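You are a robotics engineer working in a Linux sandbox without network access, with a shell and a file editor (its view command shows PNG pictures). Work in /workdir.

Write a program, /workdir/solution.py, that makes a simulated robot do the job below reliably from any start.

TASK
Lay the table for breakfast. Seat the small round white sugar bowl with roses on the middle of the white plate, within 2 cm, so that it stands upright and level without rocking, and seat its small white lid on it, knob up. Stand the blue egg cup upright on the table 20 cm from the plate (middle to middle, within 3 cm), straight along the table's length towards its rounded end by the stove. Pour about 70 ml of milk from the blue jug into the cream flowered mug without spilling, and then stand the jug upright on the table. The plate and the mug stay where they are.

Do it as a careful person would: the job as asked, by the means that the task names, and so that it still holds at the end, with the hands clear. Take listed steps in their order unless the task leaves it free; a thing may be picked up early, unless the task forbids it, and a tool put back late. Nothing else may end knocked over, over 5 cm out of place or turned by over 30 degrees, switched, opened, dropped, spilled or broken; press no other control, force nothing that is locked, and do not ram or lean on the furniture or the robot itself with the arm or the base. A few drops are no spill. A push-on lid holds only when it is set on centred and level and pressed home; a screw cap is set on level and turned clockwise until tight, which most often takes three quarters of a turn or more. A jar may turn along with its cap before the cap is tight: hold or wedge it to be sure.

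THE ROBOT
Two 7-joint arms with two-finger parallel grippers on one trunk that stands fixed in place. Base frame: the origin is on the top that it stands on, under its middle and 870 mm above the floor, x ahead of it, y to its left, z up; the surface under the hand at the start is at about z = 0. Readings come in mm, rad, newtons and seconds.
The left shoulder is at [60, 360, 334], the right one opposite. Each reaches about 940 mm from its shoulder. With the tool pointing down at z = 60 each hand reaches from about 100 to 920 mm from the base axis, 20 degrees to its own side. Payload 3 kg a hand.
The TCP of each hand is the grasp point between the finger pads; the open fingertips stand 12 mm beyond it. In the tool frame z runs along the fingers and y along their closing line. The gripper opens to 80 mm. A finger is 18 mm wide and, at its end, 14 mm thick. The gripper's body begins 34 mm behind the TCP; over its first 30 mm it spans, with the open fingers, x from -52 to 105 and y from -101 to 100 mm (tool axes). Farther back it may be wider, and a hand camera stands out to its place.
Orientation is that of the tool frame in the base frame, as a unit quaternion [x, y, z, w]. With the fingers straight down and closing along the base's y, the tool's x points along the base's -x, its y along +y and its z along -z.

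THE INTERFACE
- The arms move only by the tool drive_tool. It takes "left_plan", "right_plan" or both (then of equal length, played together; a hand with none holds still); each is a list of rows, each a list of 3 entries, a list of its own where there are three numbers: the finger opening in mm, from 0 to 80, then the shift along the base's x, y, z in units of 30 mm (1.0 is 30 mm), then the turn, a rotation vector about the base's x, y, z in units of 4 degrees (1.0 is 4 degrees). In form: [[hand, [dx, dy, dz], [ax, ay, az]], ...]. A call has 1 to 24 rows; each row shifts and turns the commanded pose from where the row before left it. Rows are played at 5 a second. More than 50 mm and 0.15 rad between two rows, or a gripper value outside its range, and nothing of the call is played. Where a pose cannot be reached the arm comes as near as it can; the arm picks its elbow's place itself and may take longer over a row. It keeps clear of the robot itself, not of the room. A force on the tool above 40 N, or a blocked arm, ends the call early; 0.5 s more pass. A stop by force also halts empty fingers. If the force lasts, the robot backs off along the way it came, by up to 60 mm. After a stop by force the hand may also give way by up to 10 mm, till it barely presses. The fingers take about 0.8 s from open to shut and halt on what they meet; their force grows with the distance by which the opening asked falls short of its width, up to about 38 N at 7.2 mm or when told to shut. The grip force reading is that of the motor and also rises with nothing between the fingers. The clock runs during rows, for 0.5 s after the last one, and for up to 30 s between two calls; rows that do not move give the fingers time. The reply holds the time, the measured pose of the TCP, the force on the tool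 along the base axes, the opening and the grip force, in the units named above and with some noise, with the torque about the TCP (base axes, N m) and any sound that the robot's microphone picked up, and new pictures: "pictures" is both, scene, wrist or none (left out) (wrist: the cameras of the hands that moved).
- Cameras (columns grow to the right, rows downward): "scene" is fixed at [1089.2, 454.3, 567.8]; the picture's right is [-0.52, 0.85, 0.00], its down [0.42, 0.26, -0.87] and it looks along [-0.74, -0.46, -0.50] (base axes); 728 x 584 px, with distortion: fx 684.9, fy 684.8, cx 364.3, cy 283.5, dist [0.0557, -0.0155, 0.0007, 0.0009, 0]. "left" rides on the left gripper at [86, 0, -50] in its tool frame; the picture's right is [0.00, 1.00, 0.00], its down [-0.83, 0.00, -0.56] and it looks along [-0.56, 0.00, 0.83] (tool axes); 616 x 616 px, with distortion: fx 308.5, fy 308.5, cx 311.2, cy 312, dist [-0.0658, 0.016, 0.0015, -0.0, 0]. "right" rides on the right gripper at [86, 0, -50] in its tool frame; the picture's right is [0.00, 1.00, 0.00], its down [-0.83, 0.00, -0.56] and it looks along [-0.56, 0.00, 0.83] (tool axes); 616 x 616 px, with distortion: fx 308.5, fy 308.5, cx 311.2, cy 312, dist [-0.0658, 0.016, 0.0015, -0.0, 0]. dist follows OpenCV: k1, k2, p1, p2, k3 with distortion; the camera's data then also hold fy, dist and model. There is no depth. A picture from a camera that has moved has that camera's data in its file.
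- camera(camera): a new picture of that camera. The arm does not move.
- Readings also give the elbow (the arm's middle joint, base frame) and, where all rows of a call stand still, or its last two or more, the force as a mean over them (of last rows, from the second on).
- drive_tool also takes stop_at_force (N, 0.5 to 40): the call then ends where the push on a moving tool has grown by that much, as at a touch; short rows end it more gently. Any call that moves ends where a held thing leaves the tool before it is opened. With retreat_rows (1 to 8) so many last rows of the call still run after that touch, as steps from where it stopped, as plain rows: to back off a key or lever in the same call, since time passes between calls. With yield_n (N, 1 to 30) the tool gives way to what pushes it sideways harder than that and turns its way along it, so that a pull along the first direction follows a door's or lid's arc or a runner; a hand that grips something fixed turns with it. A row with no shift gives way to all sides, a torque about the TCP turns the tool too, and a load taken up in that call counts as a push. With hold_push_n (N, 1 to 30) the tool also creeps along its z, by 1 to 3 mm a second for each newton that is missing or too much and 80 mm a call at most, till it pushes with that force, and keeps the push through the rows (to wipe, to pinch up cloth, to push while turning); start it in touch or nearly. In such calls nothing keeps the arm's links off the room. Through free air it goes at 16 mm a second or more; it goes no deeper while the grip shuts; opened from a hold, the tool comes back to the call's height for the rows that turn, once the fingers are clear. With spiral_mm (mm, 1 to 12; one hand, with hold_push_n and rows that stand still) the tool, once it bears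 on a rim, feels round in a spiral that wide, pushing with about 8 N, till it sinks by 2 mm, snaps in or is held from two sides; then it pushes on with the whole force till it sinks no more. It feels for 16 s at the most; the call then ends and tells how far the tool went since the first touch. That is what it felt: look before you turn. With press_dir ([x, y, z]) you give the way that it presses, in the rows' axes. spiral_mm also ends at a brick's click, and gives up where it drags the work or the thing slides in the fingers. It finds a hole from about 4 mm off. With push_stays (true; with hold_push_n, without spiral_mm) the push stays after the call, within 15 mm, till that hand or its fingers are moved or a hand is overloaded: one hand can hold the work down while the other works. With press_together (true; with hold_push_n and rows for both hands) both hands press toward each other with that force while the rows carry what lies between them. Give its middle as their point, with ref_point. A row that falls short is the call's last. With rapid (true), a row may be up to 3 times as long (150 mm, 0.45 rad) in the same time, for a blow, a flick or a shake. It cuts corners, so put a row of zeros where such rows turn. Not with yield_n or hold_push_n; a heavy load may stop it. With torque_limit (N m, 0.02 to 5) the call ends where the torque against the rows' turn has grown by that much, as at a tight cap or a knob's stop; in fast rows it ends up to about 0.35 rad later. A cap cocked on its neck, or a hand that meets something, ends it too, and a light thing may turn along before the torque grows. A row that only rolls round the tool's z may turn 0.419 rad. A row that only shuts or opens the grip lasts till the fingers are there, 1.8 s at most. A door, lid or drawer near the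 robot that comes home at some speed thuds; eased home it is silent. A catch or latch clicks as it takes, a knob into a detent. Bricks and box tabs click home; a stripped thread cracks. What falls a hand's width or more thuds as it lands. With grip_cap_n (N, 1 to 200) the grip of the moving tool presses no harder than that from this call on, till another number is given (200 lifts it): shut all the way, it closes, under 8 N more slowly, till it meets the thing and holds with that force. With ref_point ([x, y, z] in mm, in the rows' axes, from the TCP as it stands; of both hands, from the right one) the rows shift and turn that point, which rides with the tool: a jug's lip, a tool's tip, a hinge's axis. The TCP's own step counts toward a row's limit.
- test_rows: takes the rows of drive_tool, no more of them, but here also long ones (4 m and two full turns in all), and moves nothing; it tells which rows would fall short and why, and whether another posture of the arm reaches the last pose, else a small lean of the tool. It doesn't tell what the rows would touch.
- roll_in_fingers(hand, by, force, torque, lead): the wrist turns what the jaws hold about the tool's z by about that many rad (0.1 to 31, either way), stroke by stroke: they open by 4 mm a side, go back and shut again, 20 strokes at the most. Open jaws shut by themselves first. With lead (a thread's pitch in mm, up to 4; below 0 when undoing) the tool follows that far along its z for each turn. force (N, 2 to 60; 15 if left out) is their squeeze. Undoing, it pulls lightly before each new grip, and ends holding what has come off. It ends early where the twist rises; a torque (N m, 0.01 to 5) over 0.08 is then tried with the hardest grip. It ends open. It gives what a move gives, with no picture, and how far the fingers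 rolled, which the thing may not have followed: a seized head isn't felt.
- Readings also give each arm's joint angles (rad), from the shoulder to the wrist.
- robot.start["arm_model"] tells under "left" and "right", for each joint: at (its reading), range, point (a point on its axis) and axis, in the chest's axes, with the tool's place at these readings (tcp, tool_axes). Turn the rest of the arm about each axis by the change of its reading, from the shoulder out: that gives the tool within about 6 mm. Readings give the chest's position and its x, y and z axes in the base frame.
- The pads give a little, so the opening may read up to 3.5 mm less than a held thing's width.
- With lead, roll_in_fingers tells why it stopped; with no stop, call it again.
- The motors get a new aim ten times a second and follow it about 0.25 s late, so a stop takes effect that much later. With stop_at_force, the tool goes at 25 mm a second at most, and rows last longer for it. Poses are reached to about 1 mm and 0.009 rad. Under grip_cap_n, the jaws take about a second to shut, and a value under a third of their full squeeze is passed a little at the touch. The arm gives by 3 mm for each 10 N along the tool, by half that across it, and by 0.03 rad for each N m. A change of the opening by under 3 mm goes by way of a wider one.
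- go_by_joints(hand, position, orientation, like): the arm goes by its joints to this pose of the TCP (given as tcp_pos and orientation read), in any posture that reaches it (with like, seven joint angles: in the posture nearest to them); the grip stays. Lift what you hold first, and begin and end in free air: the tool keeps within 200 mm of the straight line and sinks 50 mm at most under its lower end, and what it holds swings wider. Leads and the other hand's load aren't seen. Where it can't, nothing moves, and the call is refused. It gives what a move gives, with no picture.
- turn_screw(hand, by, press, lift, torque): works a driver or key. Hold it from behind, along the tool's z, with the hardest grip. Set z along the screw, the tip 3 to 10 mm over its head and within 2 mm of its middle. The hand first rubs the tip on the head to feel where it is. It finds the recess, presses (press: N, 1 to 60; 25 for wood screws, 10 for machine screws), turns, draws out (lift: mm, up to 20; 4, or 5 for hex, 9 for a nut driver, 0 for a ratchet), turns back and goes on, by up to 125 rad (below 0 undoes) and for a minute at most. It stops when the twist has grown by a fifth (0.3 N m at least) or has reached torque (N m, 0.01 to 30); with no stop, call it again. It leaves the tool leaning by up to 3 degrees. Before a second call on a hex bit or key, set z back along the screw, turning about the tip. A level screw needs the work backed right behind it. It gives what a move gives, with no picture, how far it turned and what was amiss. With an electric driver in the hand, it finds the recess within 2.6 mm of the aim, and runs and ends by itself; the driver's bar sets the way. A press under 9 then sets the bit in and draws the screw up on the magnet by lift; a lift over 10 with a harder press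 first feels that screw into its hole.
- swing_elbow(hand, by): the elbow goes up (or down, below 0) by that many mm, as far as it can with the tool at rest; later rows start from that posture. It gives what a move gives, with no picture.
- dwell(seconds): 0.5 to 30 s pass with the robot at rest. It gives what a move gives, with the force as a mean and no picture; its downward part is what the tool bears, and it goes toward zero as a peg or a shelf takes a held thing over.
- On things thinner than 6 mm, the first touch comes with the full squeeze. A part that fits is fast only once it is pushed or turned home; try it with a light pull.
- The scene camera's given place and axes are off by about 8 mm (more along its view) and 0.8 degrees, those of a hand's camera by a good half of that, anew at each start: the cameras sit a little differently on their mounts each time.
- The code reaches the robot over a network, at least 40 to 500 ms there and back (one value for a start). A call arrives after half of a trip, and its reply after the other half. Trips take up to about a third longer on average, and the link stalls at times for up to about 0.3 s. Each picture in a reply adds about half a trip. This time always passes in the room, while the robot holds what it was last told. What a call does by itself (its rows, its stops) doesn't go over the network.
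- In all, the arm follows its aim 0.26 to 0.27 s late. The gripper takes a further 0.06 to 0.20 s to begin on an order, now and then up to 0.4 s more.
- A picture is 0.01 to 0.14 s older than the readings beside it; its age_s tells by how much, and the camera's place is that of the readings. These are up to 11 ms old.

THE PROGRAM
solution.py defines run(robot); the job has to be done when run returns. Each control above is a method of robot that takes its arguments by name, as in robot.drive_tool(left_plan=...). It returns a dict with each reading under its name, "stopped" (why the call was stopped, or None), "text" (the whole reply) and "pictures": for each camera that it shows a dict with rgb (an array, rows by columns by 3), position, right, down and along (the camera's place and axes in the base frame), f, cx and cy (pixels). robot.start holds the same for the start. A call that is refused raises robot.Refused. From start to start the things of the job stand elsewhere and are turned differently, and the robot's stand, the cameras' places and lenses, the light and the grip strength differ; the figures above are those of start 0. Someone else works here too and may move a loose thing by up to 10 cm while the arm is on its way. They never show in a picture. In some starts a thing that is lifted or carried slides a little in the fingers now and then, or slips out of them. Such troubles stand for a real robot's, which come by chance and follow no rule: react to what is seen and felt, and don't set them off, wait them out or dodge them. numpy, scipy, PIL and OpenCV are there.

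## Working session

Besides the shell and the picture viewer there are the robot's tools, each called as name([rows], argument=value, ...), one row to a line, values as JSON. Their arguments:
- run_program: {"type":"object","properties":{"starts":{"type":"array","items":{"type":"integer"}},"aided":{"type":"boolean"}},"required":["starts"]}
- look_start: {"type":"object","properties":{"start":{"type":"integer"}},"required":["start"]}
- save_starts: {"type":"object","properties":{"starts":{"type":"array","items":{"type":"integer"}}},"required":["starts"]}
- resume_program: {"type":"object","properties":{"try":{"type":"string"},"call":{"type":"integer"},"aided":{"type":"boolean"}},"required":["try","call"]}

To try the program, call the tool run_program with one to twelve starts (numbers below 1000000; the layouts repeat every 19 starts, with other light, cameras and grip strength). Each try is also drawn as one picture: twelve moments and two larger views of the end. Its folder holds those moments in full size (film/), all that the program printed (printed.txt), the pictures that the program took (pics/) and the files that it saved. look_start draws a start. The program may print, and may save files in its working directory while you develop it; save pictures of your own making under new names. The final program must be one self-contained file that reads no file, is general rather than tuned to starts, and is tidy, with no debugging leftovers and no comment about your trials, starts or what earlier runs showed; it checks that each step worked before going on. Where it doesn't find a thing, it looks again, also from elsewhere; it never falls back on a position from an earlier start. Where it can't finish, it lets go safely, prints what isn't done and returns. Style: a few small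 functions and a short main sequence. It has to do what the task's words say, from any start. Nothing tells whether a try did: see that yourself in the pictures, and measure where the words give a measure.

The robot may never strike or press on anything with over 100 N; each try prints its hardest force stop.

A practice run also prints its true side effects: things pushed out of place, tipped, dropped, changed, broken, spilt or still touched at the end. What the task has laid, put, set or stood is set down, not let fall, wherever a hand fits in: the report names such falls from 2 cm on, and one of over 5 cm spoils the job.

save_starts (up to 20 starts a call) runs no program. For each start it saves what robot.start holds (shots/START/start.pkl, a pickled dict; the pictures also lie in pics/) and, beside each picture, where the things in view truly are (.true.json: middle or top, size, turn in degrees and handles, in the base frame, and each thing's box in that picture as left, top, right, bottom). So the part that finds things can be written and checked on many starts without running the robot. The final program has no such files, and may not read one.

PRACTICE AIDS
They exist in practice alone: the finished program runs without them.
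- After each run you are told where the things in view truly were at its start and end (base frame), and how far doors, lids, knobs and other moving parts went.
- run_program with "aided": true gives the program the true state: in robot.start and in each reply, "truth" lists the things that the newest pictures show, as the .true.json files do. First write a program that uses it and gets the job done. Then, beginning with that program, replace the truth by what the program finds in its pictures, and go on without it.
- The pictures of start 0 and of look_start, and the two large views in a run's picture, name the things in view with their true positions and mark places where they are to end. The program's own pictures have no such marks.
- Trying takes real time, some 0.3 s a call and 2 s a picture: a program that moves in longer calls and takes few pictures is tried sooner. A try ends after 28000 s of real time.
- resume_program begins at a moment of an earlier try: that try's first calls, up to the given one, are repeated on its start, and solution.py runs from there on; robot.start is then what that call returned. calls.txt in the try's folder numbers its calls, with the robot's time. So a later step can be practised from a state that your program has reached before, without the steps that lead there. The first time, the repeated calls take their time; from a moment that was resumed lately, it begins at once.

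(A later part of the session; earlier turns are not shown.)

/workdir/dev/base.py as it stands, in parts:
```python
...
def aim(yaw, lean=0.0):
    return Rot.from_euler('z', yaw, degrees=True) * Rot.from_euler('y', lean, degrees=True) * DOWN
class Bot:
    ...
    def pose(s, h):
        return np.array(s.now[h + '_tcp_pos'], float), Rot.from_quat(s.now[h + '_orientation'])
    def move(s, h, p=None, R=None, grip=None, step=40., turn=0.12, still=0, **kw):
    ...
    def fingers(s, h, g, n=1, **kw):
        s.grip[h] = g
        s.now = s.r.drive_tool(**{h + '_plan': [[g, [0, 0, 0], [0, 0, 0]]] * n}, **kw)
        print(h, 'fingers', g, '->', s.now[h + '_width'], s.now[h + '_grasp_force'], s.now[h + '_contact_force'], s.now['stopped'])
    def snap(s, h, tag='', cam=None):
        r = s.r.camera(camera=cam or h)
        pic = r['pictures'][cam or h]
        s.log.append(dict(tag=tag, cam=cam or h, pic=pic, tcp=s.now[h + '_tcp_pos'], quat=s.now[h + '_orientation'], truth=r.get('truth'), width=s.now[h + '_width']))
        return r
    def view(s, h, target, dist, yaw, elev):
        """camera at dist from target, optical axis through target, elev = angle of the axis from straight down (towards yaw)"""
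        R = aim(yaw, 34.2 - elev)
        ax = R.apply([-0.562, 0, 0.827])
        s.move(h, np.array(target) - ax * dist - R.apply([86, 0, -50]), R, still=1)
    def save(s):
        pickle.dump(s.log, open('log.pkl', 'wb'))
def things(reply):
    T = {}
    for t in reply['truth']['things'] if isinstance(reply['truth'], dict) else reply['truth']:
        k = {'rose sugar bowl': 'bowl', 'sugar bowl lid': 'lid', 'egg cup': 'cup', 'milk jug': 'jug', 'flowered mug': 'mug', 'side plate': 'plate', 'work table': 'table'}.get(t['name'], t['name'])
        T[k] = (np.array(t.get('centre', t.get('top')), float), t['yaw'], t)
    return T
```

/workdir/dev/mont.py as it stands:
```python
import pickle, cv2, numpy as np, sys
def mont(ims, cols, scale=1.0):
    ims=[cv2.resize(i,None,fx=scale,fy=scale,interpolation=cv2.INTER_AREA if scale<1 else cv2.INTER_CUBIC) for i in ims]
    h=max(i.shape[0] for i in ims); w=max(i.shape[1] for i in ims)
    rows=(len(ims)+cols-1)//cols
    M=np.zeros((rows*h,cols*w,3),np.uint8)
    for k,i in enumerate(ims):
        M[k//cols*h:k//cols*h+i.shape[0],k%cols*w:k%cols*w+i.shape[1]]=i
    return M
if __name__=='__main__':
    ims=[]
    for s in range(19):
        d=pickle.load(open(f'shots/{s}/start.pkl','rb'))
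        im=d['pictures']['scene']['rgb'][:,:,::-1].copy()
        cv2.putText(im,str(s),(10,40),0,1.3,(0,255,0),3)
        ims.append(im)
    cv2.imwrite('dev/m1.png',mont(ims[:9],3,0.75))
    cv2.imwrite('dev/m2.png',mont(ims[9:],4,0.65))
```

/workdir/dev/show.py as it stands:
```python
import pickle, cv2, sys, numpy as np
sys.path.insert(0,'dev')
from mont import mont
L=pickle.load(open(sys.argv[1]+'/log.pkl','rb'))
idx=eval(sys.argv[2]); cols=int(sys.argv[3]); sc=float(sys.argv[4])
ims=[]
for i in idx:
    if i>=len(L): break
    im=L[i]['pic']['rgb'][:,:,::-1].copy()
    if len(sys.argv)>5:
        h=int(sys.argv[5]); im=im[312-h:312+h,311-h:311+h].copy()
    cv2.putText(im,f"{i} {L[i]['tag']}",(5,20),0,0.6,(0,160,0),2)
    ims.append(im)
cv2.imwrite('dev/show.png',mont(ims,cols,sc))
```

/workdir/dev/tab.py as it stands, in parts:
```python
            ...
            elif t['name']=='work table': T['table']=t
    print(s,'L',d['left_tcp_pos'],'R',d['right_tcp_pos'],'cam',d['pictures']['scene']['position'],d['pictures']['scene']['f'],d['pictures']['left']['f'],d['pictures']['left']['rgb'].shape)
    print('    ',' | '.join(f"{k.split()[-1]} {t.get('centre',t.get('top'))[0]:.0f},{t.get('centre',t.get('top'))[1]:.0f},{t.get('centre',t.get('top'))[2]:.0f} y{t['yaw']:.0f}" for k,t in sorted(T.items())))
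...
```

View /workdir/dev/show.png

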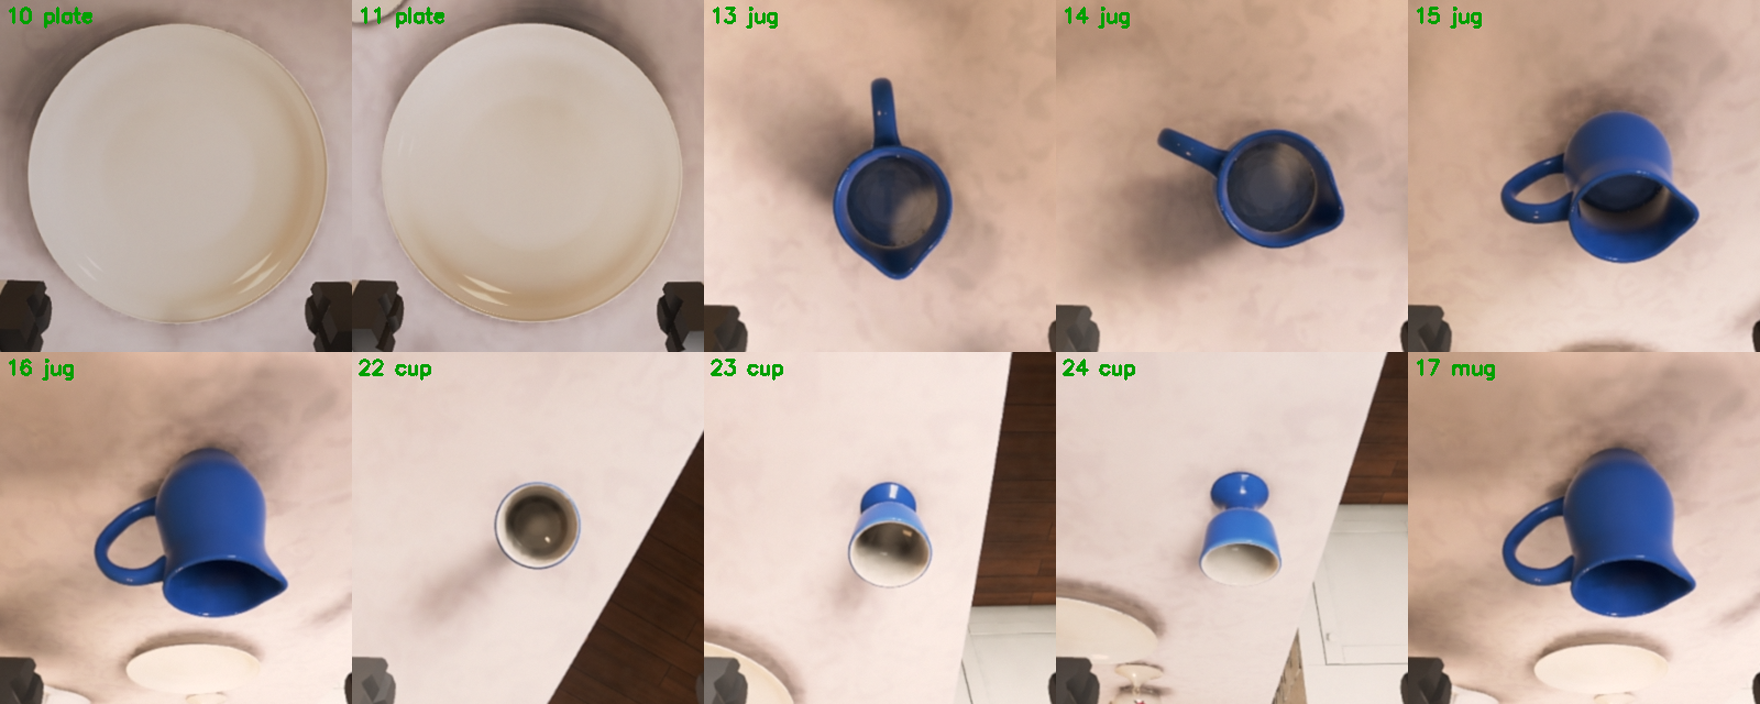

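```bash
cd /workdir; cat > dev/vis0.py <<'E'
import numpy as np, cv2, pickle
from scipy.spatial.transform import Rotation as Rot
from scipy.optimize import least_squares
from scipy.ndimage import map_coordinates
def project(pic, pts, off=np.zeros(6)):
    A=np.array([pic['right'],pic['down'],pic['along']])
    q=Rot.from_rotvec(off[3:]*0.001).apply(((np.asarray(pts,float)-pic['position'])@A.T-off[:3]).reshape(-1,3)).reshape(np.shape(pts))
    x,y=q[...,0]/q[...,2],q[...,1]/q[...,2]
    k1,k2,p1,p2,k3=pic['dist']; r2=x*x+y*y; g=1+r2*(k1+r2*(k2+r2*k3))
    return np.stack([pic['cx']+pic['f']*(x*g+2*p1*x*y+p2*(r2+2*x*x)),pic['cy']+pic['fy']*(y*g+p1*(r2+2*y*y)+2*p2*x*y)],-1)
def ring(c,r,z,n=90):
    a=np.linspace(0,2*np.pi,n,endpoint=False)
    r=np.asarray(r,float)[...,None]
    return np.stack([c[0]+r*np.cos(a),c[1]+r*np.sin(a),z+0*r*a],-1)
def sample(im,uv):
    return cv2.remap(im,uv[...,0].astype(np.float32),uv[...,1].astype(np.float32),cv2.INTER_CUBIC)
def polar(pic,c,r,z,off,w=6,n=180):
    rs=np.arange(r-w,r+w+.01,.25)
    uv=project(pic,ring(c,rs,z,n),off)
    return rs,sample(pic['rgb'].astype(np.float32),uv)
def overlay(pic,c,prof,off,half=90,k=5,extra=None):
    u=project(pic,np.array([c[0],c[1],np.mean([z for r,z in prof])]),off)
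    M=np.array([[k,0,k*(half-u[0])],[0,k,k*(half-u[1])]])
    im=cv2.warpAffine(pic['rgb'][:,:,::-1],M,(2*half*k,2*half*k),flags=cv2.INTER_CUBIC)
    for r,z in prof:
        for p in project(pic,ring(c,r,z,72),off):
            q=M@np.r_[p,1]; cv2.circle(im,(int(round(q[0])),int(round(q[1]))),1,(0,200,0),-1)
    if extra is not None:
        for p in project(pic,extra,off):
            q=M@np.r_[p,1]; cv2.circle(im,(int(round(q[0])),int(round(q[1]))),2,(0,0,255),-1)
    return im
def edges(pic,c,r,z,off,w):
    rs,P=polar(pic,c,r,z,off,w,120)
    P=cv2.GaussianBlur(P,(0,0),sigmaX=1,sigmaY=1.5)
    G=np.linalg.norm(np.gradient(P,axis=0),axis=2)
    i=G[1:-1].argmax(0)+1; a=np.linspace(0,2*np.pi,120,endpoint=False)
    pts=np.c_[c[0]+rs[i]*np.cos(a),c[1]+rs[i]*np.sin(a),z+0*a]
    return project(pic,pts,off),G.max(0)
def unproject(pic,uv,z,off):
    K=np.array([[pic['f'],0,pic['cx']],[0,pic['fy'],pic['cy']],[0,0,1]])
    xy=cv2.undistortPoints(uv.reshape(-1,1,2).astype(float),K,np.array(pic['dist'],float)).reshape(-1,2)
    A=np.array([pic['right'],pic['down'],pic['along']])
    d=Rot.from_rotvec(-off[3:]*.001).apply(np.c_[xy,np.ones(len(xy))])@A
    o=pic['position']+off[:3]@A
    return o+d*((z-o[2])/d[:,2:])
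E
cat > dev/t1.py <<'E'
import sys; sys.path.insert(0,'dev')
from vis0 import *; from mont import mont
L=pickle.load(open('runs/003_start0/log.pkl','rb'))
C={'bowl':[330,-481],'lid':[364,-340],'plate':[332,-149]}
RZ={'bowl':[38,77.],'lid':[40,4.],'plate':[99.5,19.5]}
names=list(C); use=[0,1,2,3,5,6,7,8,10,11,12]
x=np.r_[np.zeros(6),np.ravel([C[k]+RZ[k] for k in names])]; x0=x.copy()
for w in [6,4,3,2,1.5,1.5]:
    E=[]
    for i in use:
        j=6+4*names.index(L[i]['tag']); E.append((L[i]['pic'],j,edges(L[i]['pic'],x[j:j+2],x[j+2],x[j+3],x[:6],w)[0]))
    def res(x):
        return np.concatenate([np.linalg.norm(unproject(p,uv,x[j+3],x[:6])[:,:2]-x[j:j+2],axis=1)-x[j+2] for p,j,uv in E]+[x[:6]*.02,[(x[9]-77)*3,(x[17]-19.5)*3]])
    s=least_squares(res,x,loss='cauchy',f_scale=.5); x=s.x
    print(w,np.round(x,1),np.median(abs(s.fun)))
np.save('dev/off_r0.npy',x)
prof=[(38,77),(35,68),(35,60),(39,48),(44,37),(47,26),(44,15),(35,8)]
ims=[overlay(L[i]['pic'],x[6:8],prof,x[:6],90,4) for i in (3,4)]
ims+=[overlay(L[i]['pic'],x[10:12],[(x[12],x[13]),(2,30),(0,42)],x[:6],60,6) for i in (8,)]
cv2.imwrite('dev/show.png',mont(ims,3,.85))
E
python3 dev/t1.py
```

```text
6 [   0.6    0.     2.9    7.1    9.    -6.2  329.8 -481.1   36.5   78.2
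  363.5 -340.    39.     6.   331.5 -149.5   97.    19.5] 0.16950629841011633
4 [ 3.000e-01 -0.000e+00  3.200e+00  7.300e+00  7.700e+00 -5.000e+00
  3.297e+02 -4.811e+02  3.650e+01  7.820e+01  3.635e+02 -3.400e+02
  3.900e+01  6.000e+00  3.315e+02 -1.495e+02  9.690e+01  1.950e+01] 0.20030953837446575
3 [ 2.000e-01 -1.000e-01  2.900e+00  7.500e+00  7.100e+00 -4.300e+00
  3.297e+02 -4.812e+02  3.660e+01  7.820e+01  3.635e+02 -3.400e+02
  3.900e+01  6.000e+00  3.315e+02 -1.495e+02  9.700e+01  1.950e+01] 0.20966862316566548
2 [ 3.000e-01  1.000e-01  2.900e+00  6.800e+00  7.500e+00 -4.200e+00
  3.297e+02 -4.811e+02  3.650e+01  7.830e+01  3.635e+02 -3.400e+02
  3.900e+01  6.000e+00  3.315e+02 -1.495e+02  9.700e+01  1.950e+01] 0.21084962172222177
1.5 [ 2.000e-01 -1.000e-01  2.700e+00  7.500e+00  7.200e+00 -2.900e+00
  3.297e+02 -4.812e+02  3.660e+01  7.810e+01  3.635e+02 -3.401e+02
  3.910e+01  5.900e+00  3.315e+02 -1.495e+02  9.710e+01  1.950e+01] 0.1723459029411707
1.5 [ 4.000e-01  2.000e-01  2.600e+00  6.500e+00  7.900e+00 -3.700e+00
  3.297e+02 -4.811e+02  3.660e+01  7.830e+01  3.635e+02 -3.400e+02
  3.910e+01  5.900e+00  3.315e+02 -1.496e+02  9.710e+01  1.950e+01] 0.08499688214755707
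```

View /workdir/dev/show.png

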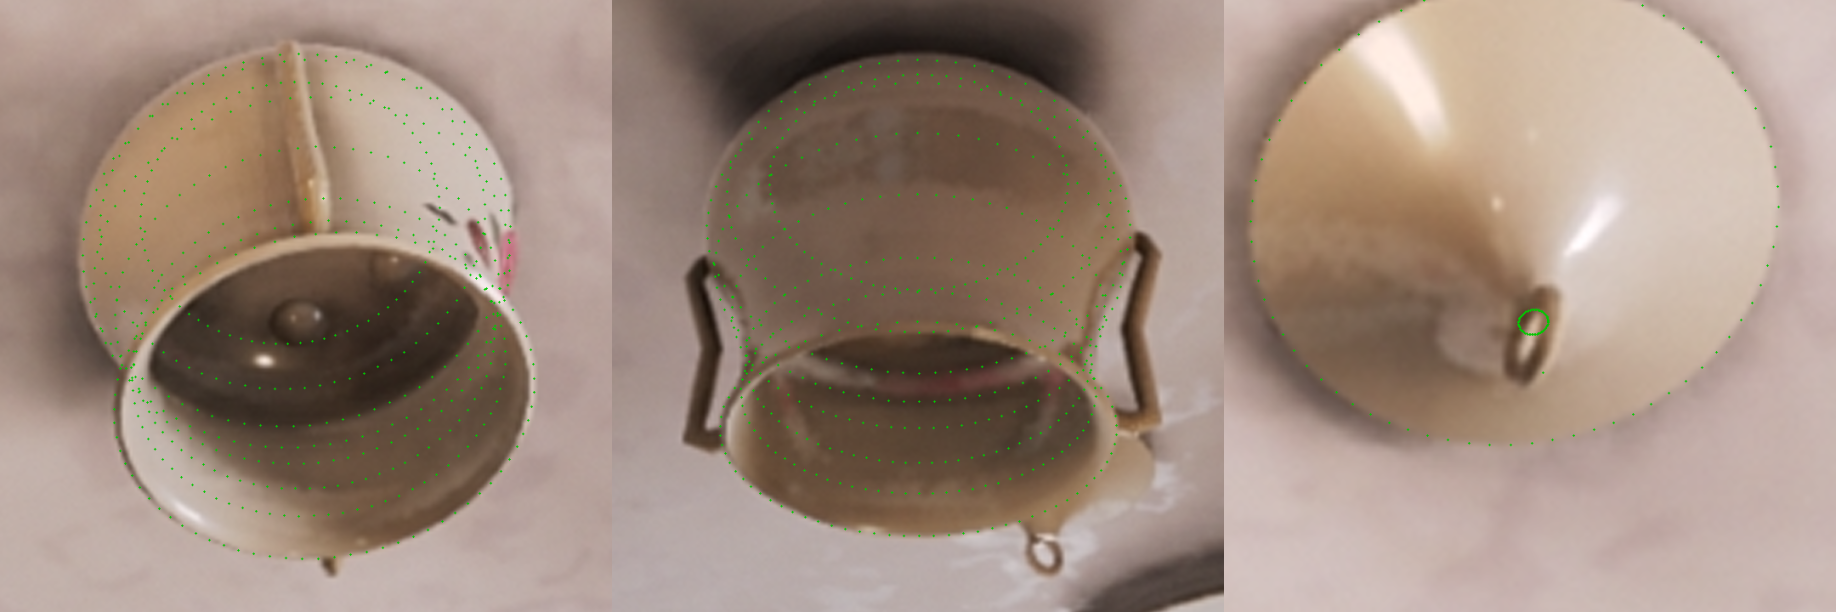

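```bash
cd /workdir
cat > dev/e2.py <<'E'
def wrap(a, m=180): return (a + m / 2) % m - m / 2
def tr(b, k, h='right'):
    r = b.snap(h, k); t = things(r)[k][2]; print('   TRUE', k, t['centre'], t['yaw'], t['tilt'], t['foot_top_z']); return things(r)
def run(robot):
    b = Bot(robot); T = things(robot.start); h = 'right'
    b.move('left', [400, 380, 380], aim(0))
    p, yaw, _ = T['bowl']; R = aim(wrap(yaw)); pl = T['plate'][0]
    b.move(h, [p[0], p[1], 110], R); b.move(h, [p[0], p[1], 110], R); b.move(h, [p[0], p[1], 110], R); tr(b, 'bowl')
    b.move(h, [p[0], p[1], 66], R, stop_at_force=5); tr(b, 'bowl')
    b.fingers(h, 0, grip_cap_n=20); tr(b, 'bowl')
    b.move(h, [p[0], p[1], 130], R); tr(b, 'bowl')
    print(robot.dwell(seconds=5)['right_mean force'])
    b.move(h, [pl[0], pl[1], 130], R); tr(b, 'bowl')
    b.move(h, [pl[0], pl[1], 60], R, stop_at_force=3); print(b.now['text'][:300]); tr(b, 'bowl')
    b.fingers(h, 80); tr(b, 'bowl')
    b.move(h, b.pose(h)[0] + [0, 0, 70], R, step=10); T = tr(b, 'bowl')
    p, yaw, _ = T['lid']; R = aim(wrap(yaw + 90)); bw = T['bowl'][0]
    b.move(h, [p[0], p[1], 140], R, grip=30); b.move(h, [p[0], p[1], 70], R);  b.move(h, [p[0], p[1], 70], R); tr(b, 'lid')
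    b.move(h, [p[0], p[1], 42], R, stop_at_force=5); tr(b, 'lid')
    b.fingers(h, 0, grip_cap_n=20); tr(b, 'lid')
    b.move(h, [p[0], p[1], 140], R); tr(b, 'lid')
    print(robot.dwell(seconds=5)['right_mean force'])
    b.move(h, [bw[0], bw[1], 140], R); b.move(h, [bw[0], bw[1], 140], R); tr(b, 'lid')
    b.move(h, [bw[0], bw[1], 105], R, stop_at_force=2); tr(b, 'lid')
    b.fingers(h, 30); tr(b, 'lid')
    b.move(h, b.pose(h)[0] + [0, 0, 70], R, step=10); T = tr(b, 'lid')
    p = T['cup'][0]; R = aim(0)
    b.move(h, [p[0], p[1], 190], R, grip=80); b.move(h, [p[0], p[1], 100], R); tr(b, 'cup')
    b.move(h, [p[0], p[1], 50], R, stop_at_force=5)
    b.fingers(h, 0, grip_cap_n=20); tr(b, 'cup')
    b.move(h, [p[0], p[1], 200], R); tr(b, 'cup')
    print(robot.dwell(seconds=5)['right_mean force'])
    b.move(h, [pl[0], pl[1] - 200, 200], R); b.move(h, [pl[0], pl[1] - 200, 65], R)
    b.move(h, [pl[0], pl[1] - 200, 40], R, stop_at_force=3); tr(b, 'cup')
    b.fingers(h, 80)
    b.move(h, b.pose(h)[0] + [0, 0, 200], R); T = tr(b, 'cup')
    b.save()
E
cat dev/base.py dev/e2.py > solution.py
```

```text
(no output)
```

run_program(starts=[0], aided=true)

```text
start 0: the program ran to its end; ended at 112 s after 56 calls; force stops 0; side effects: none; picture: runs/004_start0/film.png
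truly, at the start (base frame, mm): rose sugar bowl middle [330.0, -481.0, 39.0], turned 155.0 degrees; side plate top [332.0, -149.0, 6.0], turned -180.0 degrees; sugar bowl lid middle [364.0, -340.0, 21.0], turned 121.0 degrees; egg cup middle [530.0, 69.0, 31.0], turned 0.0 degrees; work table top [250.0, -40.0, 0.0], turned -180.0 degrees; milk jug middle [314.0, 202.0, 50.0], turned -175.0 degrees; flowered mug middle [514.0, 369.0, 32.0], turned 129.0 degrees; side plate middle [332.0, -149.0, 10.0], turned -180.0 degrees
truly, at the end (base frame, mm): rose sugar bowl middle [332.0, -150.0, 45.0], turned 154.0 degrees; sugar bowl lid middle [333.0, -150.0, 102.0], turned 121.0 degrees; egg cup middle [330.0, -348.0, 31.0], turned 1.0 degrees; work table top [250.0, -40.0, 0.0], turned -180.0 degrees; milk jug middle [314.0, 202.0, 50.0], turned -175.0 degrees; flowered mug middle [514.0, 369.0, 32.0], turned 129.0 degrees; side plate middle [332.0, -149.0, 10.0], turned -180.0 degrees
 0 [6.0, 85.0]
right t 44.8 err [ 0.7  1.4 -0.7] 0.68 F [0.2, 0.1, 0.3] w 30.0 0.1
right t 46.6 err [-0.5 -0.5  0.7] 0.36 F [-2.1, 0.4, 1.0] w 30.0 0.0
right t 48.3 err [-1.  0.  1.] 0.57 F [0.4, 0.1, -0.3] w 30.0 0.1
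   TRUE lid [364.0, -340.0, 21.0] 121.0 0 [0.0, 42.0]
right t 51.2 err [-0.4 -0.5 -2. ] 0.49 F [0.6, 0.2, -0.4] w 30.0 0.1
   TRUE lid [364.0, -340.0, 21.0] 121.0 0 [0.0, 42.0]
right fingers 0 -> 15.2 18.5 [0.2, -0.5, -0.4] None
   TRUE lid [364.0, -340.0, 21.0] 121.0 0 [0.0, 42.0]
right t 56.7 err [-0.2 -0.1  0.7] 0.27 F [0.2, -0.3, 0.0] w 15.2 18.2
   TRUE lid [364.0, -340.0, 121.0] 120.0 0 [100.0, 143.0]
[-0.02, 0.0, -0.42]
right t 66.0 err [ 0.4 -0.5 -0.5] 0.25 F [0.4, -0.3, -0.4] w 15.2 18.1
right t 67.6 err [0.2 0.2 0.2] 0.28 F [-0.2, 1.0, -0.9] w 15.2 18.6
   TRUE lid [332.0, -150.0, 121.0] 120.0 0 [99.0, 142.0]
STOPPED stopped in row 2 (right hand): the force on the tool changed by as much as was asked; the commanded pose now lies on the row's line, as far along as the tool got
right t 70.6 err [ 0.5 -0.1 16. ] 0.25 F [0.4, -0.5, -0.4] w 15.2 18.0
   TRUE lid [333.0, -150.0, 102.0] 121.0 0 [81.0, 123.0]
right fingers 30 -> 29.7 0.1 [-0.6, -0.4, -0.3] None
   TRUE lid [333.0, -150.0, 102.0] 121.0 0 [81.0, 123.0]
right t 76.3 err [ 0.3  1.1 -0.7] 0.42 F [0.2, -0.5, -0.1] w 29.7 0.1
   TRUE lid [333.0, -150.0, 102.0] 121.0 0 [81.0, 123.0]
right t 80.1 err [-0.7 -1.7  1.1] 0.26 F [0.2, -0.2, 0.4] w 80.1 0.1
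right t 82.2 err [ 0.4  1.1 -1.2] 0.28 F [-0.4, -0.3, -0.8] w 80.1 0.1
   TRUE cup [530.0, 69.0, 31.0] 0.0 0 [0.0, 62.0]
right t 85.9 err [ 0.6 -0.4  0.5] 0.28 F [-1.1, 0.8, 0.6] w 80.1 0.0
right fingers 0 -> 48.8 18.4 [0.1, -0.2, 0.7] None
   TRUE cup [530.0, 69.0, 31.0] 0.0 0 [0.0, 62.0]
right t 91.5 err [ 0.9 -0.1 -0.4] 0.43 F [-0.4, -0.2, -0.7] w 48.8 18.6
   TRUE cup [530.0, 69.0, 180.0] 0.0 1 [149.0, 212.0]
[-0.03, -0.04, -0.76]
right t 102.1 err [-0.9 -0.2 -0.1] 0.26 F [-1.2, -0.3, -0.9] w 48.8 18.4
right t 104.3 err [-1.1  0.4  1. ] 0.28 F [-0.5, 0.2, -0.8] w 48.8 19.2
STOPPED stopped in row 3 (right hand): the force on the tool changed by as much as was asked; the commanded pose now lies on the row's line, as far along as the tool got
right t 106.3 err [-1.1  1.  10.4] 0.38 F [-0.8, 0.9, 1.1] w 48.3 18.8
   TRUE cup [330.0, -348.0, 31.0] 1.0 1 [0.0, 63.0]
right fingers 80 -> 79.7 0.0 [0.7, -0.1, 1.0] None
right t 111.1 err [ 1.7 -1.3 -0.5] 0.47 F [-0.4, 0.0, -0.9] w 79.7 0.1
   TRUE cup [330.0, -348.0, 31.0] 1.0 0 [0.0, 62.0]
```

```bash
cd /workdir; head -26 runs/004_start0/printed.txt | cut -c1-220; python3 dev/show.py runs/004_start0 "[0,2,4,6,8,9,10,12,14,15,16,18]" 6 0.5
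```

```text
left t 3.3 err [-2.4 -0.5 -1.2] 0.16 F [0.8, -0.1, 0.6] w 80.1 0.1
right t 6.5 err [-0.3 -1.1  1. ] 0.33 F [-0.8, 0.3, -0.1] w 80.3 0.1
right t 8.1 err [-0.2  0.8 -0.1] 0.31 F [-0.7, -0.3, -0.7] w 80.3 0.0
right t 9.8 err [ 0.3  0.1 -0.2] 0.39 F [-0.3, -0.2, -1.2] w 80.3 0.1
   TRUE bowl [330.0, -481.0, 39.0] 155.0 0 [0.0, 78.0]
right t 13.4 err [ 0.5  0.2 -0.2] 0.33 F [-0.4, 0.0, -0.4] w 80.3 0.0
   TRUE bowl [330.0, -481.0, 39.0] 155.0 0 [0.0, 78.0]
right fingers 0 -> 73.2 18.8 [-0.7, 0.1, -0.3] None
   TRUE bowl [330.0, -481.0, 39.0] 155.0 0 [0.0, 78.0]
right t 20.6 err [-1.4  1.3  0.3] 0.21 F [-0.9, 0.8, -2.9] w 73.2 18.6
   TRUE bowl [329.0, -480.0, 104.0] 155.0 0 [65.0, 144.0]
[0.0, 0.02, -1.95]
right t 30.5 err [ 0.3 -0.4 -0.2] 0.21 F [0.4, 0.0, -2.2] w 73.2 17.9
   TRUE bowl [332.0, -149.0, 103.0] 154.0 0 [64.0, 142.0]
STOPPED stopped in row 4 (right hand): the force on the tool changed by as much as was asked; the commanded pose now lies on the row's line, as far along as the tool got
right t 35.0 err [ 0.3 -1.5 11.6] 0.32 F [-0.8, 0.6, -1.6] w 73.2 18.2
time: 35.0
left_tcp_pos: [398.1, 379.2, 378.8]
left_orientation: [0.0, 1.0, 0.0, 0.0]
left_contact_force: [0.3, 0.7, 1.1]
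left_ft_torque: [0.02, 0.0, -0.01]
left_width: 80.1
left_grasp_force: 0.0
left_joint angles: [0.185, -0.712, -0.202, 2.588, -0.138, 1.26, 0.075]
left_elbow: [-80.4, 403.8, 623.8]
   TRUE bowl [332.0, -150.0, 45.0] 154.0 0 [6.0, 85.0]
```

View /workdir/dev/show.png

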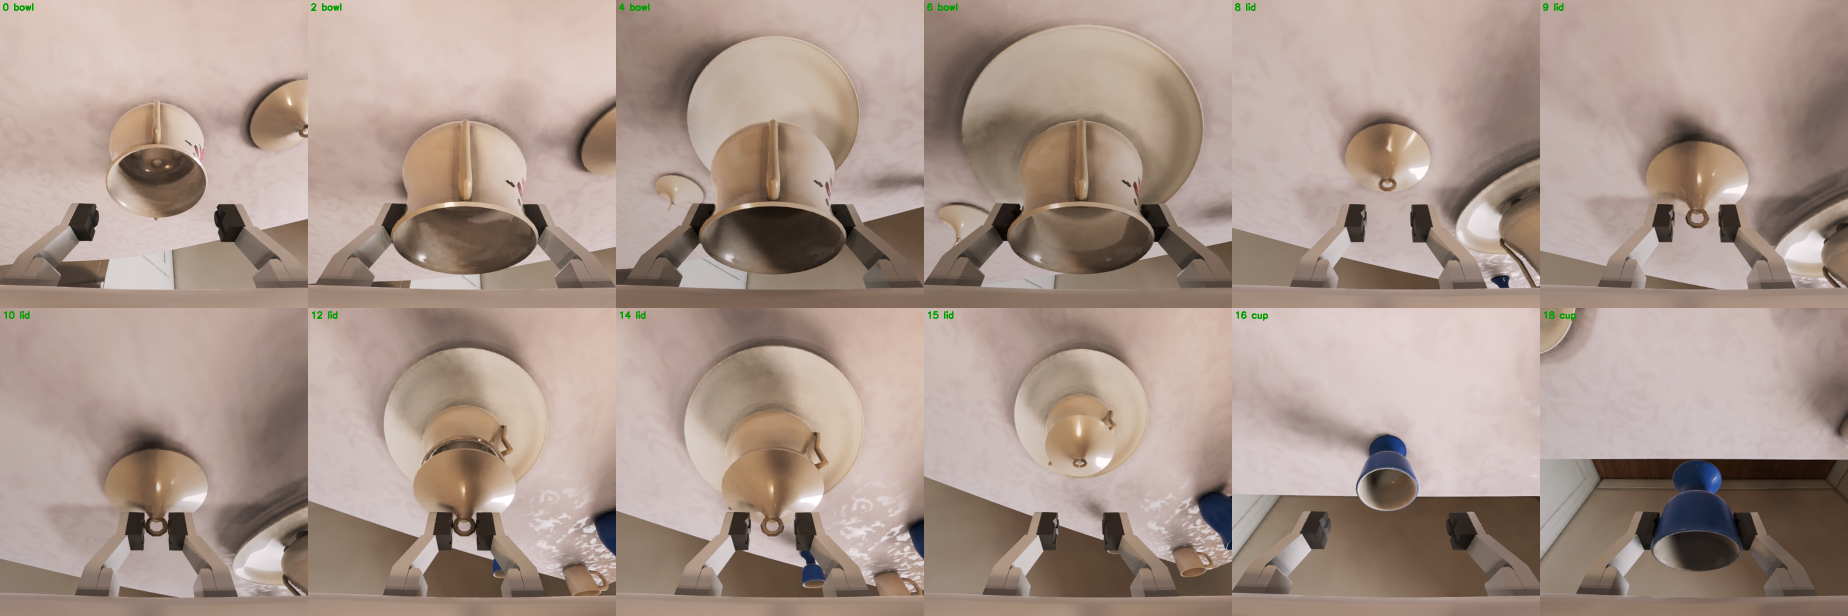

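```bash
cd /workdir
cat > dev/t2.py <<'E'
import sys; sys.path.insert(0,'dev')
from vis0 import *; from mont import mont
np.set_printoptions(suppress=True,linewidth=200)
L=pickle.load(open('runs/003_start0/log.pkl','rb'))
C={'jug':[331,203.5],'cup':[530,69]}
RZ={'jug':[32,99.],'cup':[25,61.]}
names=list(C); use=[13,14,15,16,22,23,24]
x=np.r_[np.zeros(6),np.ravel([C[k]+RZ[k] for k in names])]; x0=x.copy()
for w in [6,4,3,2,1.5,1.5]:
    E=[]
    for i in use:
        j=6+4*names.index(L[i]['tag']); E.append((L[i]['pic'],j,edges(L[i]['pic'],x[j:j+2],x[j+2],x[j+3],x[:6],w)[0]))
    def res(x):
        return np.concatenate([np.linalg.norm(unproject(p,uv,x[j+3],x[:6])[:,:2]-x[j:j+2],axis=1)-x[j+2] for p,j,uv in E]+[x[:6]*.02,[(x[9]-99)*5,(x[13]-61)*5]])
    s=least_squares(res,x,loss='cauchy',f_scale=.5); x=s.x
print(w,np.round(x,1),np.median(abs(s.fun)))
prof=[(x[8],x[9]),(29,85),(30,75),(34,60),(37.5,42),(35,20),(29,2)]
a=np.radians(-175); u=np.array([np.cos(a),np.sin(a)])
ex=np.array([[*(x[6:8]+u*d),z] for d,z in [(-40,100),(74,55),(45,85),(60,80),(45,25),(60,30),(70,68)]])
ims=[overlay(L[i]['pic'],x[6:8],prof,x[:6],110,3,ex) for i in (13,15,16)]
cv2.imwrite('dev/show.png',mont(ims,3,.85))
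E
python3 dev/t2.py
```

```text
1.5 [   0.5   -0.9  240.1  -55.7 -310.1  273.2  313.9  202.4    1.7   50.3  531.2   69.3    1.7   30.9] 0.06348082813416867Traceback (most recent call last):
  File "/workdir/dev/t2.py", line 20, in <module>
    ims=[overlay(L[i]['pic'],x[6:8],prof,x[:6],110,3,ex) for i in (13,15,16)]
         ~~~~~~~^^^^^^^^^^^^^^^^^^^^^^^^^^^^^^^^^^^^^^^^
  File "/workdir/dev/vis0.py", line 27, in overlay
    q=M@np.r_[p,1]; cv2.circle(im,(int(round(q[0])),int(round(q[1]))),1,(0,200,0),-1)
                    ~~~~~~~~~~^^^^^^^^^^^^^^^^^^^^^^^^^^^^^^^^^^^^^^^^^^^^^^^^^^^^^^^
cv2.error: OpenCV(4.12.0) :-1: error: (-5:Bad argument) in function 'circle'
> Overload resolution failed:
>  - Can't parse 'center'. Sequence item with index 0 has a wrong type
>  - Can't parse 'center'. Sequence item with index 0 has a wrong type
```

View /workdir/dev/show.png

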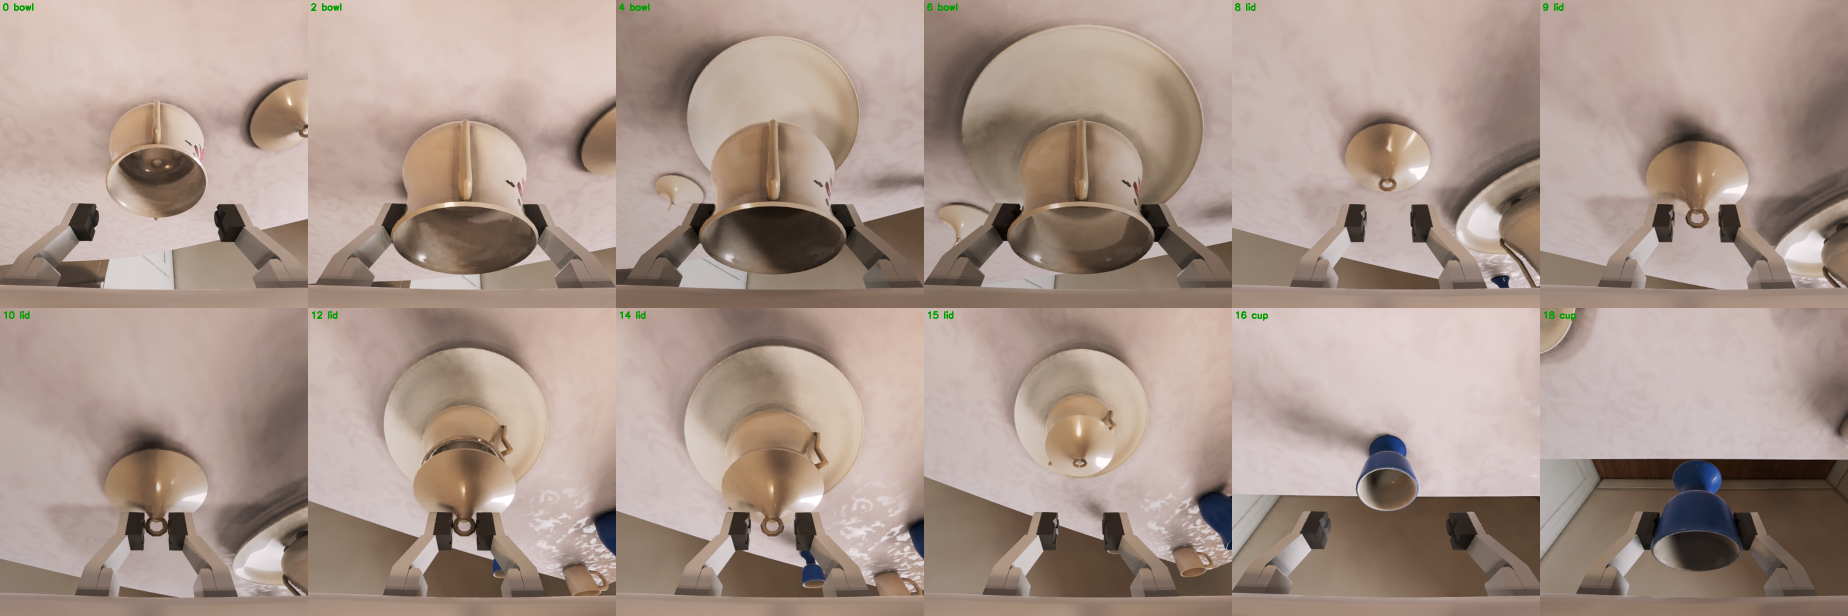

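```bash
cd /workdir; sed -i 's/x\[:6\]\*.02,\[(x\[9\]-99)\*5,(x\[13\]-61)\*5\]/np.tile(x[:6]*.1,3),np.tile([(x[9]-99)*.5,(x[13]-61)*.5],100)/' dev/t2.py; python3 dev/t2.py
```

```text
1.5 [ -4.8  -4.3  29.5  28.7  -0.1  -1.  331.2 203.4  28.6  98.9 529.5  67.2  21.5  61.1] 0.2459322938940698
```

View /workdir/dev/show.png

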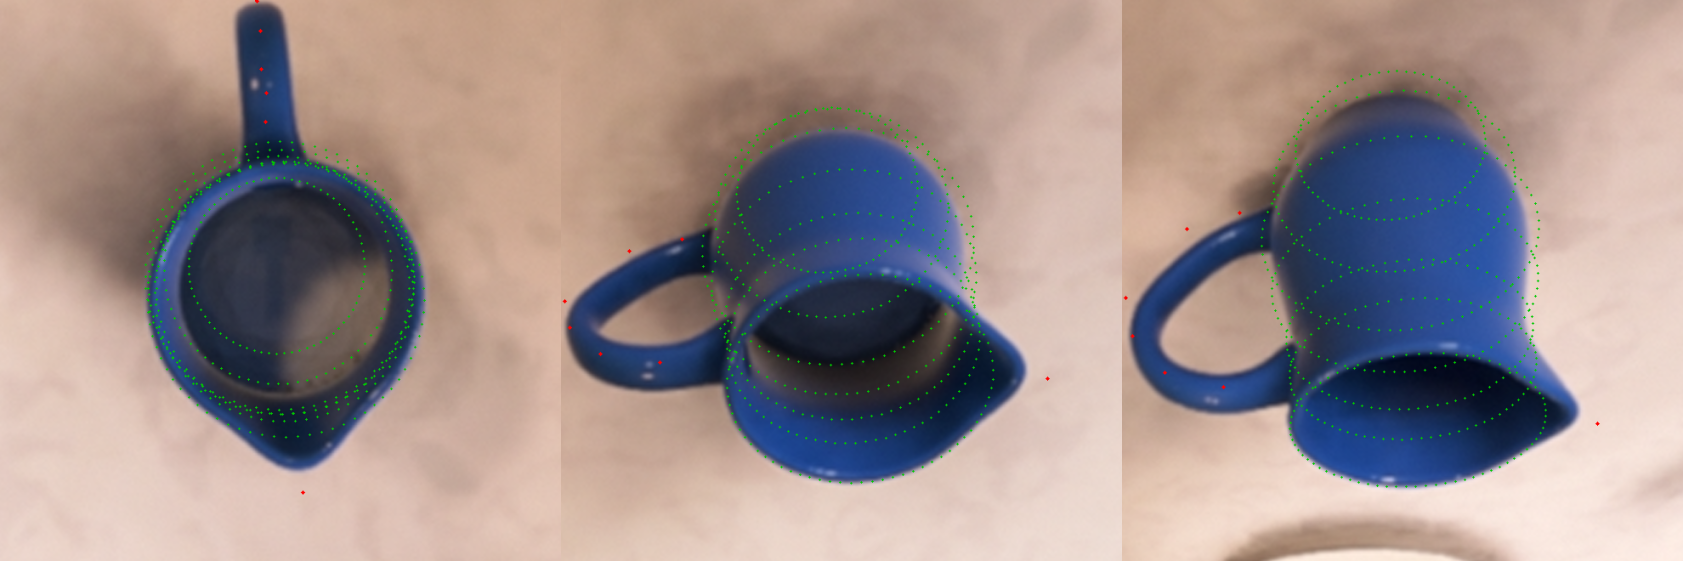

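```bash
cd /workdir
cat > dev/e3.py <<'E'
def wrap(a, m=180): return (a + m / 2) % m - m / 2
def tr(b, k, h='left', cam=None):
    r = b.snap(h, k, cam); t = things(r)[k][2]; print('   TRUE', k, t['centre'], t['yaw'], t['tilt'], t['foot_top_z'], {a: t[a] for a in t if a not in ('centre', 'yaw', 'tilt', 'foot_top_z', 'size', 'name', 'handles')}); return things(r)
def U(a): return np.array([np.cos(np.radians(a)), np.sin(np.radians(a)), 0])
def weigh(b, h, t):
    r = b.r.dwell(seconds=t); b.now = r; return r[h + '_mean force']
def run(robot):
    b = Bot(robot); T = things(robot.start); h = 'left'; Z = np.array([0, 0, 1.])
    p, yaw, _ = T['jug']; sp = wrap(yaw + 180, 360); j = p * [1, 1, 0] + 16.5 * U(sp)
    m = T['mug'][0] * [1, 1, 0] - 19.5 * U(T['mug'][1])
    LEAN = -30
    b.move(h, j + 250 * Z + [60, 0, 0], aim(sp)); R = aim(sp, LEAN)
    b.move(h, j + 135 * Z, R); b.move(h, j + 135 * Z, R); tr(b, 'jug')
    print('tare', weigh(b, h, 10))
    b.move(h, j + 85 * Z, R, stop_at_force=5); tr(b, 'jug')
    b.fingers(h, 0, grip_cap_n=200); tr(b, 'jug')
    b.move(h, j + 130 * Z, R, step=10); tr(b, 'jug')
    print('full', weigh(b, h, 20))
    def at(tilt, height):
        Q = Rot.from_euler('z', sp, degrees=True) * Rot.from_euler('y', tilt, degrees=True)
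        lip = m - 8 * U(sp) + height * Z
        return lip + Q.apply([-41, 0, -15]), aim(sp, LEAN + tilt)
    b.move(h, at(0, 190)[0] * [0, 0, 1] + j, R, step=15)
    b.move(h, *at(0, 190), step=15)
    b.view('right', m + 60 * Z, 300, 80, 50)
    print('full', weigh(b, h, 20))
    b.move(h, *at(15, 160), step=10, turn=.05)
    b.move(h, *at(30, 115), step=10, turn=.05); tr(b, 'jug', 'right')
    for t in range(33, 90, 3):
        b.move(h, *at(t, max(86, 115 - (t - 30) * 1.5)), step=10, turn=.03)
        f = weigh(b, h, 8); print('tilt', t, f)
        if t == 33: f0 = f[2]
        if f[2] - f0 > .1 or t % 9 == 0: tr(b, 'jug', 'right')
        if f[2] - f0 > .65: break
    tr(b, 'mug'); print(b.now['text'][-200:])
    b.move(h, *at(30, 115), step=10, turn=.08)
    b.move(h, *at(0, 190), step=15)
    print('after', weigh(b, h, 20)); tr(b, 'jug')
    b.move(h, j + 175 * Z, R, step=15); b.move(h, j + 100 * Z, R, step=15); b.move(h, j + 75 * Z, R, stop_at_force=4)
    b.fingers(h, 80); b.move(h, j + 140 * Z, R, step=15); tr(b, 'jug')
    b.move(h, j + 250 * Z + [60, 0, 0], aim(sp))
    b.view('right', m + 60 * Z, 200, 60, 10); tr(b, 'mug', 'right')
    b.save()
E
cat dev/base.py dev/e3.py > solution.py
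```

```text
(no output)
```

run_program(starts=[0], aided=true)

```text
start 0: the program ran to its end; ended at 276 s after 66 calls; force stops 1, the hardest at 40 N; side effects: milk jug was dropped, not set down; picture: runs/005_start0/film.png
truly, at the start (base frame, mm): rose sugar bowl middle [330.0, -481.0, 39.0], turned 155.0 degrees; side plate top [332.0, -149.0, 6.0], turned -180.0 degrees; sugar bowl lid middle [364.0, -340.0, 21.0], turned 121.0 degrees; egg cup middle [530.0, 69.0, 31.0], turned 0.0 degrees; work table top [250.0, -40.0, 0.0], turned -180.0 degrees; milk jug middle [314.0, 202.0, 50.0], turned -175.0 degrees; flowered mug middle [514.0, 369.0, 32.0], turned 129.0 degrees; side plate middle [332.0, -149.0, 10.0], turned -180.0 degrees
truly, at the end (base frame, mm): rose sugar bowl middle [330.0, -481.0, 39.0], turned 155.0 degrees; side plate top [332.0, -149.0, 6.0], turned -180.0 degrees; sugar bowl lid middle [364.0, -340.0, 21.0], turned 121.0 degrees; egg cup middle [530.0, 69.0, 31.0], turned 0.0 degrees; work table top [250.0, -40.0, 0.0], turned -180.0 degrees; milk jug middle [454.0, 335.0, 50.0], turned -176.0 degrees; flowered mug middle [530.0, 372.0, 32.0], turned 132.0 degrees; side plate middle [332.0, -149.0, 10.0], turned -180.0 degrees
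 [-20.8  -0.9 -13.5] 21.55 F [-1.2, 0.2, -3.8] w 61.3 35.8
tilt 51 [-0.04, 0.0, -3.58]
left t 170.3 err [-23.2  -0.6 -16.7] 24.09 F [-0.3, 0.6, -3.6] w 61.3 36.2
tilt 54 [0.0, -0.07, -3.49]
   TRUE jug [431.0, 347.0, 65.0] -176.0 14 [2.0, 129.0] {}
left t 181.5 err [-24.8  -0.9 -19. ] 27.09 F [-1.3, 0.3, -3.4] w 60.7 35.7
tilt 57 [-0.04, -0.03, -3.56]
left t 192.0 err [-26.6  -0.1 -21.6] 29.86 F [-0.4, 0.4, -2.8] w 60.7 35.8
tilt 60 [0.02, -0.17, -3.65]
left t 202.4 err [-29.   -0.8 -24.8] 32.86 F [-0.3, -0.7, -3.4] w 60.7 35.7
tilt 63 [0.01, -0.11, -3.61]
   TRUE jug [430.0, 347.0, 62.0] -176.0 14 [-1.0, 125.0] {}
left t 213.6 err [-31.6  -1.5 -27.3] 35.85 F [0.1, 0.2, -3.4] w 60.7 35.5
tilt 66 [-0.03, 0.02, -3.49]
   TRUE jug [429.0, 346.0, 61.0] -176.0 13 [-2.0, 124.0] {}
left t 225.9 err [-34.4  -0.9 -30.8] 38.39 F [0.7, 0.2, -1.8] w 60.7 35.9
tilt 69 [-0.32, 0.05, -1.83]
   TRUE jug [428.0, 347.0, 59.0] -176.0 14 [-4.0, 122.0] {}
   TRUE mug [518.0, 371.0, 32.0] 129.0 0 [0.0, 64.0] {}
_joint angles: [0.471, 0.48, 0.449, 1.787, -0.126, 0.688, -0.372]
right_elbow: [232.0, -230.8, 581.4]
chest position: [0.0, -0.0, 334.1]
chest axes: [[1.0, 0.0, 0.0], [0.0, 1.0, 0.0], [0.0, 0.0, 1.0]]
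left t 237.6 err [-20.2   0.3 -34.4] 1.5 F [-0.9, 0.2, -2.0] w 60.7 36.7
left t 240.1 err [-1.3 -0.3 -9.3] 3.96 F [-1.0, 0.5, -3.1] w 60.7 36.0
after [-0.03, -0.04, -3.58]
   TRUE jug [464.0, 348.0, 127.0] -176.0 13 [66.0, 189.0] {}
STOPPED stopped in row 3 (left hand): the arm was blocked (arm near the other arm); the commanded pose is now the measured one
left t 264.6 err [134.2 133.5  -9.5] 3.85 F [-1.2, -0.4, -3.3] w 60.7 35.8
STOPPED stopped in row 2 (left hand): the arm was blocked (arm near the other arm); the commanded pose is now the measured one
left t 267.3 err [133.3 133.3  65.6] 4.1 F [-0.7, -0.4, -3.9] w 60.7 35.5
left t 268.5 err [132.7 132.9  89.9] 4.1 F [0.4, -0.2, -4.4] w 60.7 35.5
left fingers 80 -> 80.2 0.1 [-0.1, 0.4, -0.1] None
left t 271.1 err [132.8 132.9  25. ] 4.1 F [-0.1, 0.8, -0.2] w 80.2 0.1
   TRUE jug [454.0, 335.0, 50.0] -176.0 14 [-14.0, 114.0] {}
STOPPED stopped in row 3 (right hand): the force on the tool passed its limit at 40 N (the readings are from after the stop) (hand on the other arm); the commanded pose is now the measured one
left t 273.6 err [ 57.7 112.5 -68.9] 21.14 F [0.7, -0.1, 0.0] w 80.2 0.1
right t 275.1 err [ -35.7 -184.1   58.2] 40.85 F [-4.0, -22.7, 7.5] w 80.3 0.1
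   TRUE mug [530.0, 372.0, 32.0] 132.0 0 [0.0, 64.0] {}
```

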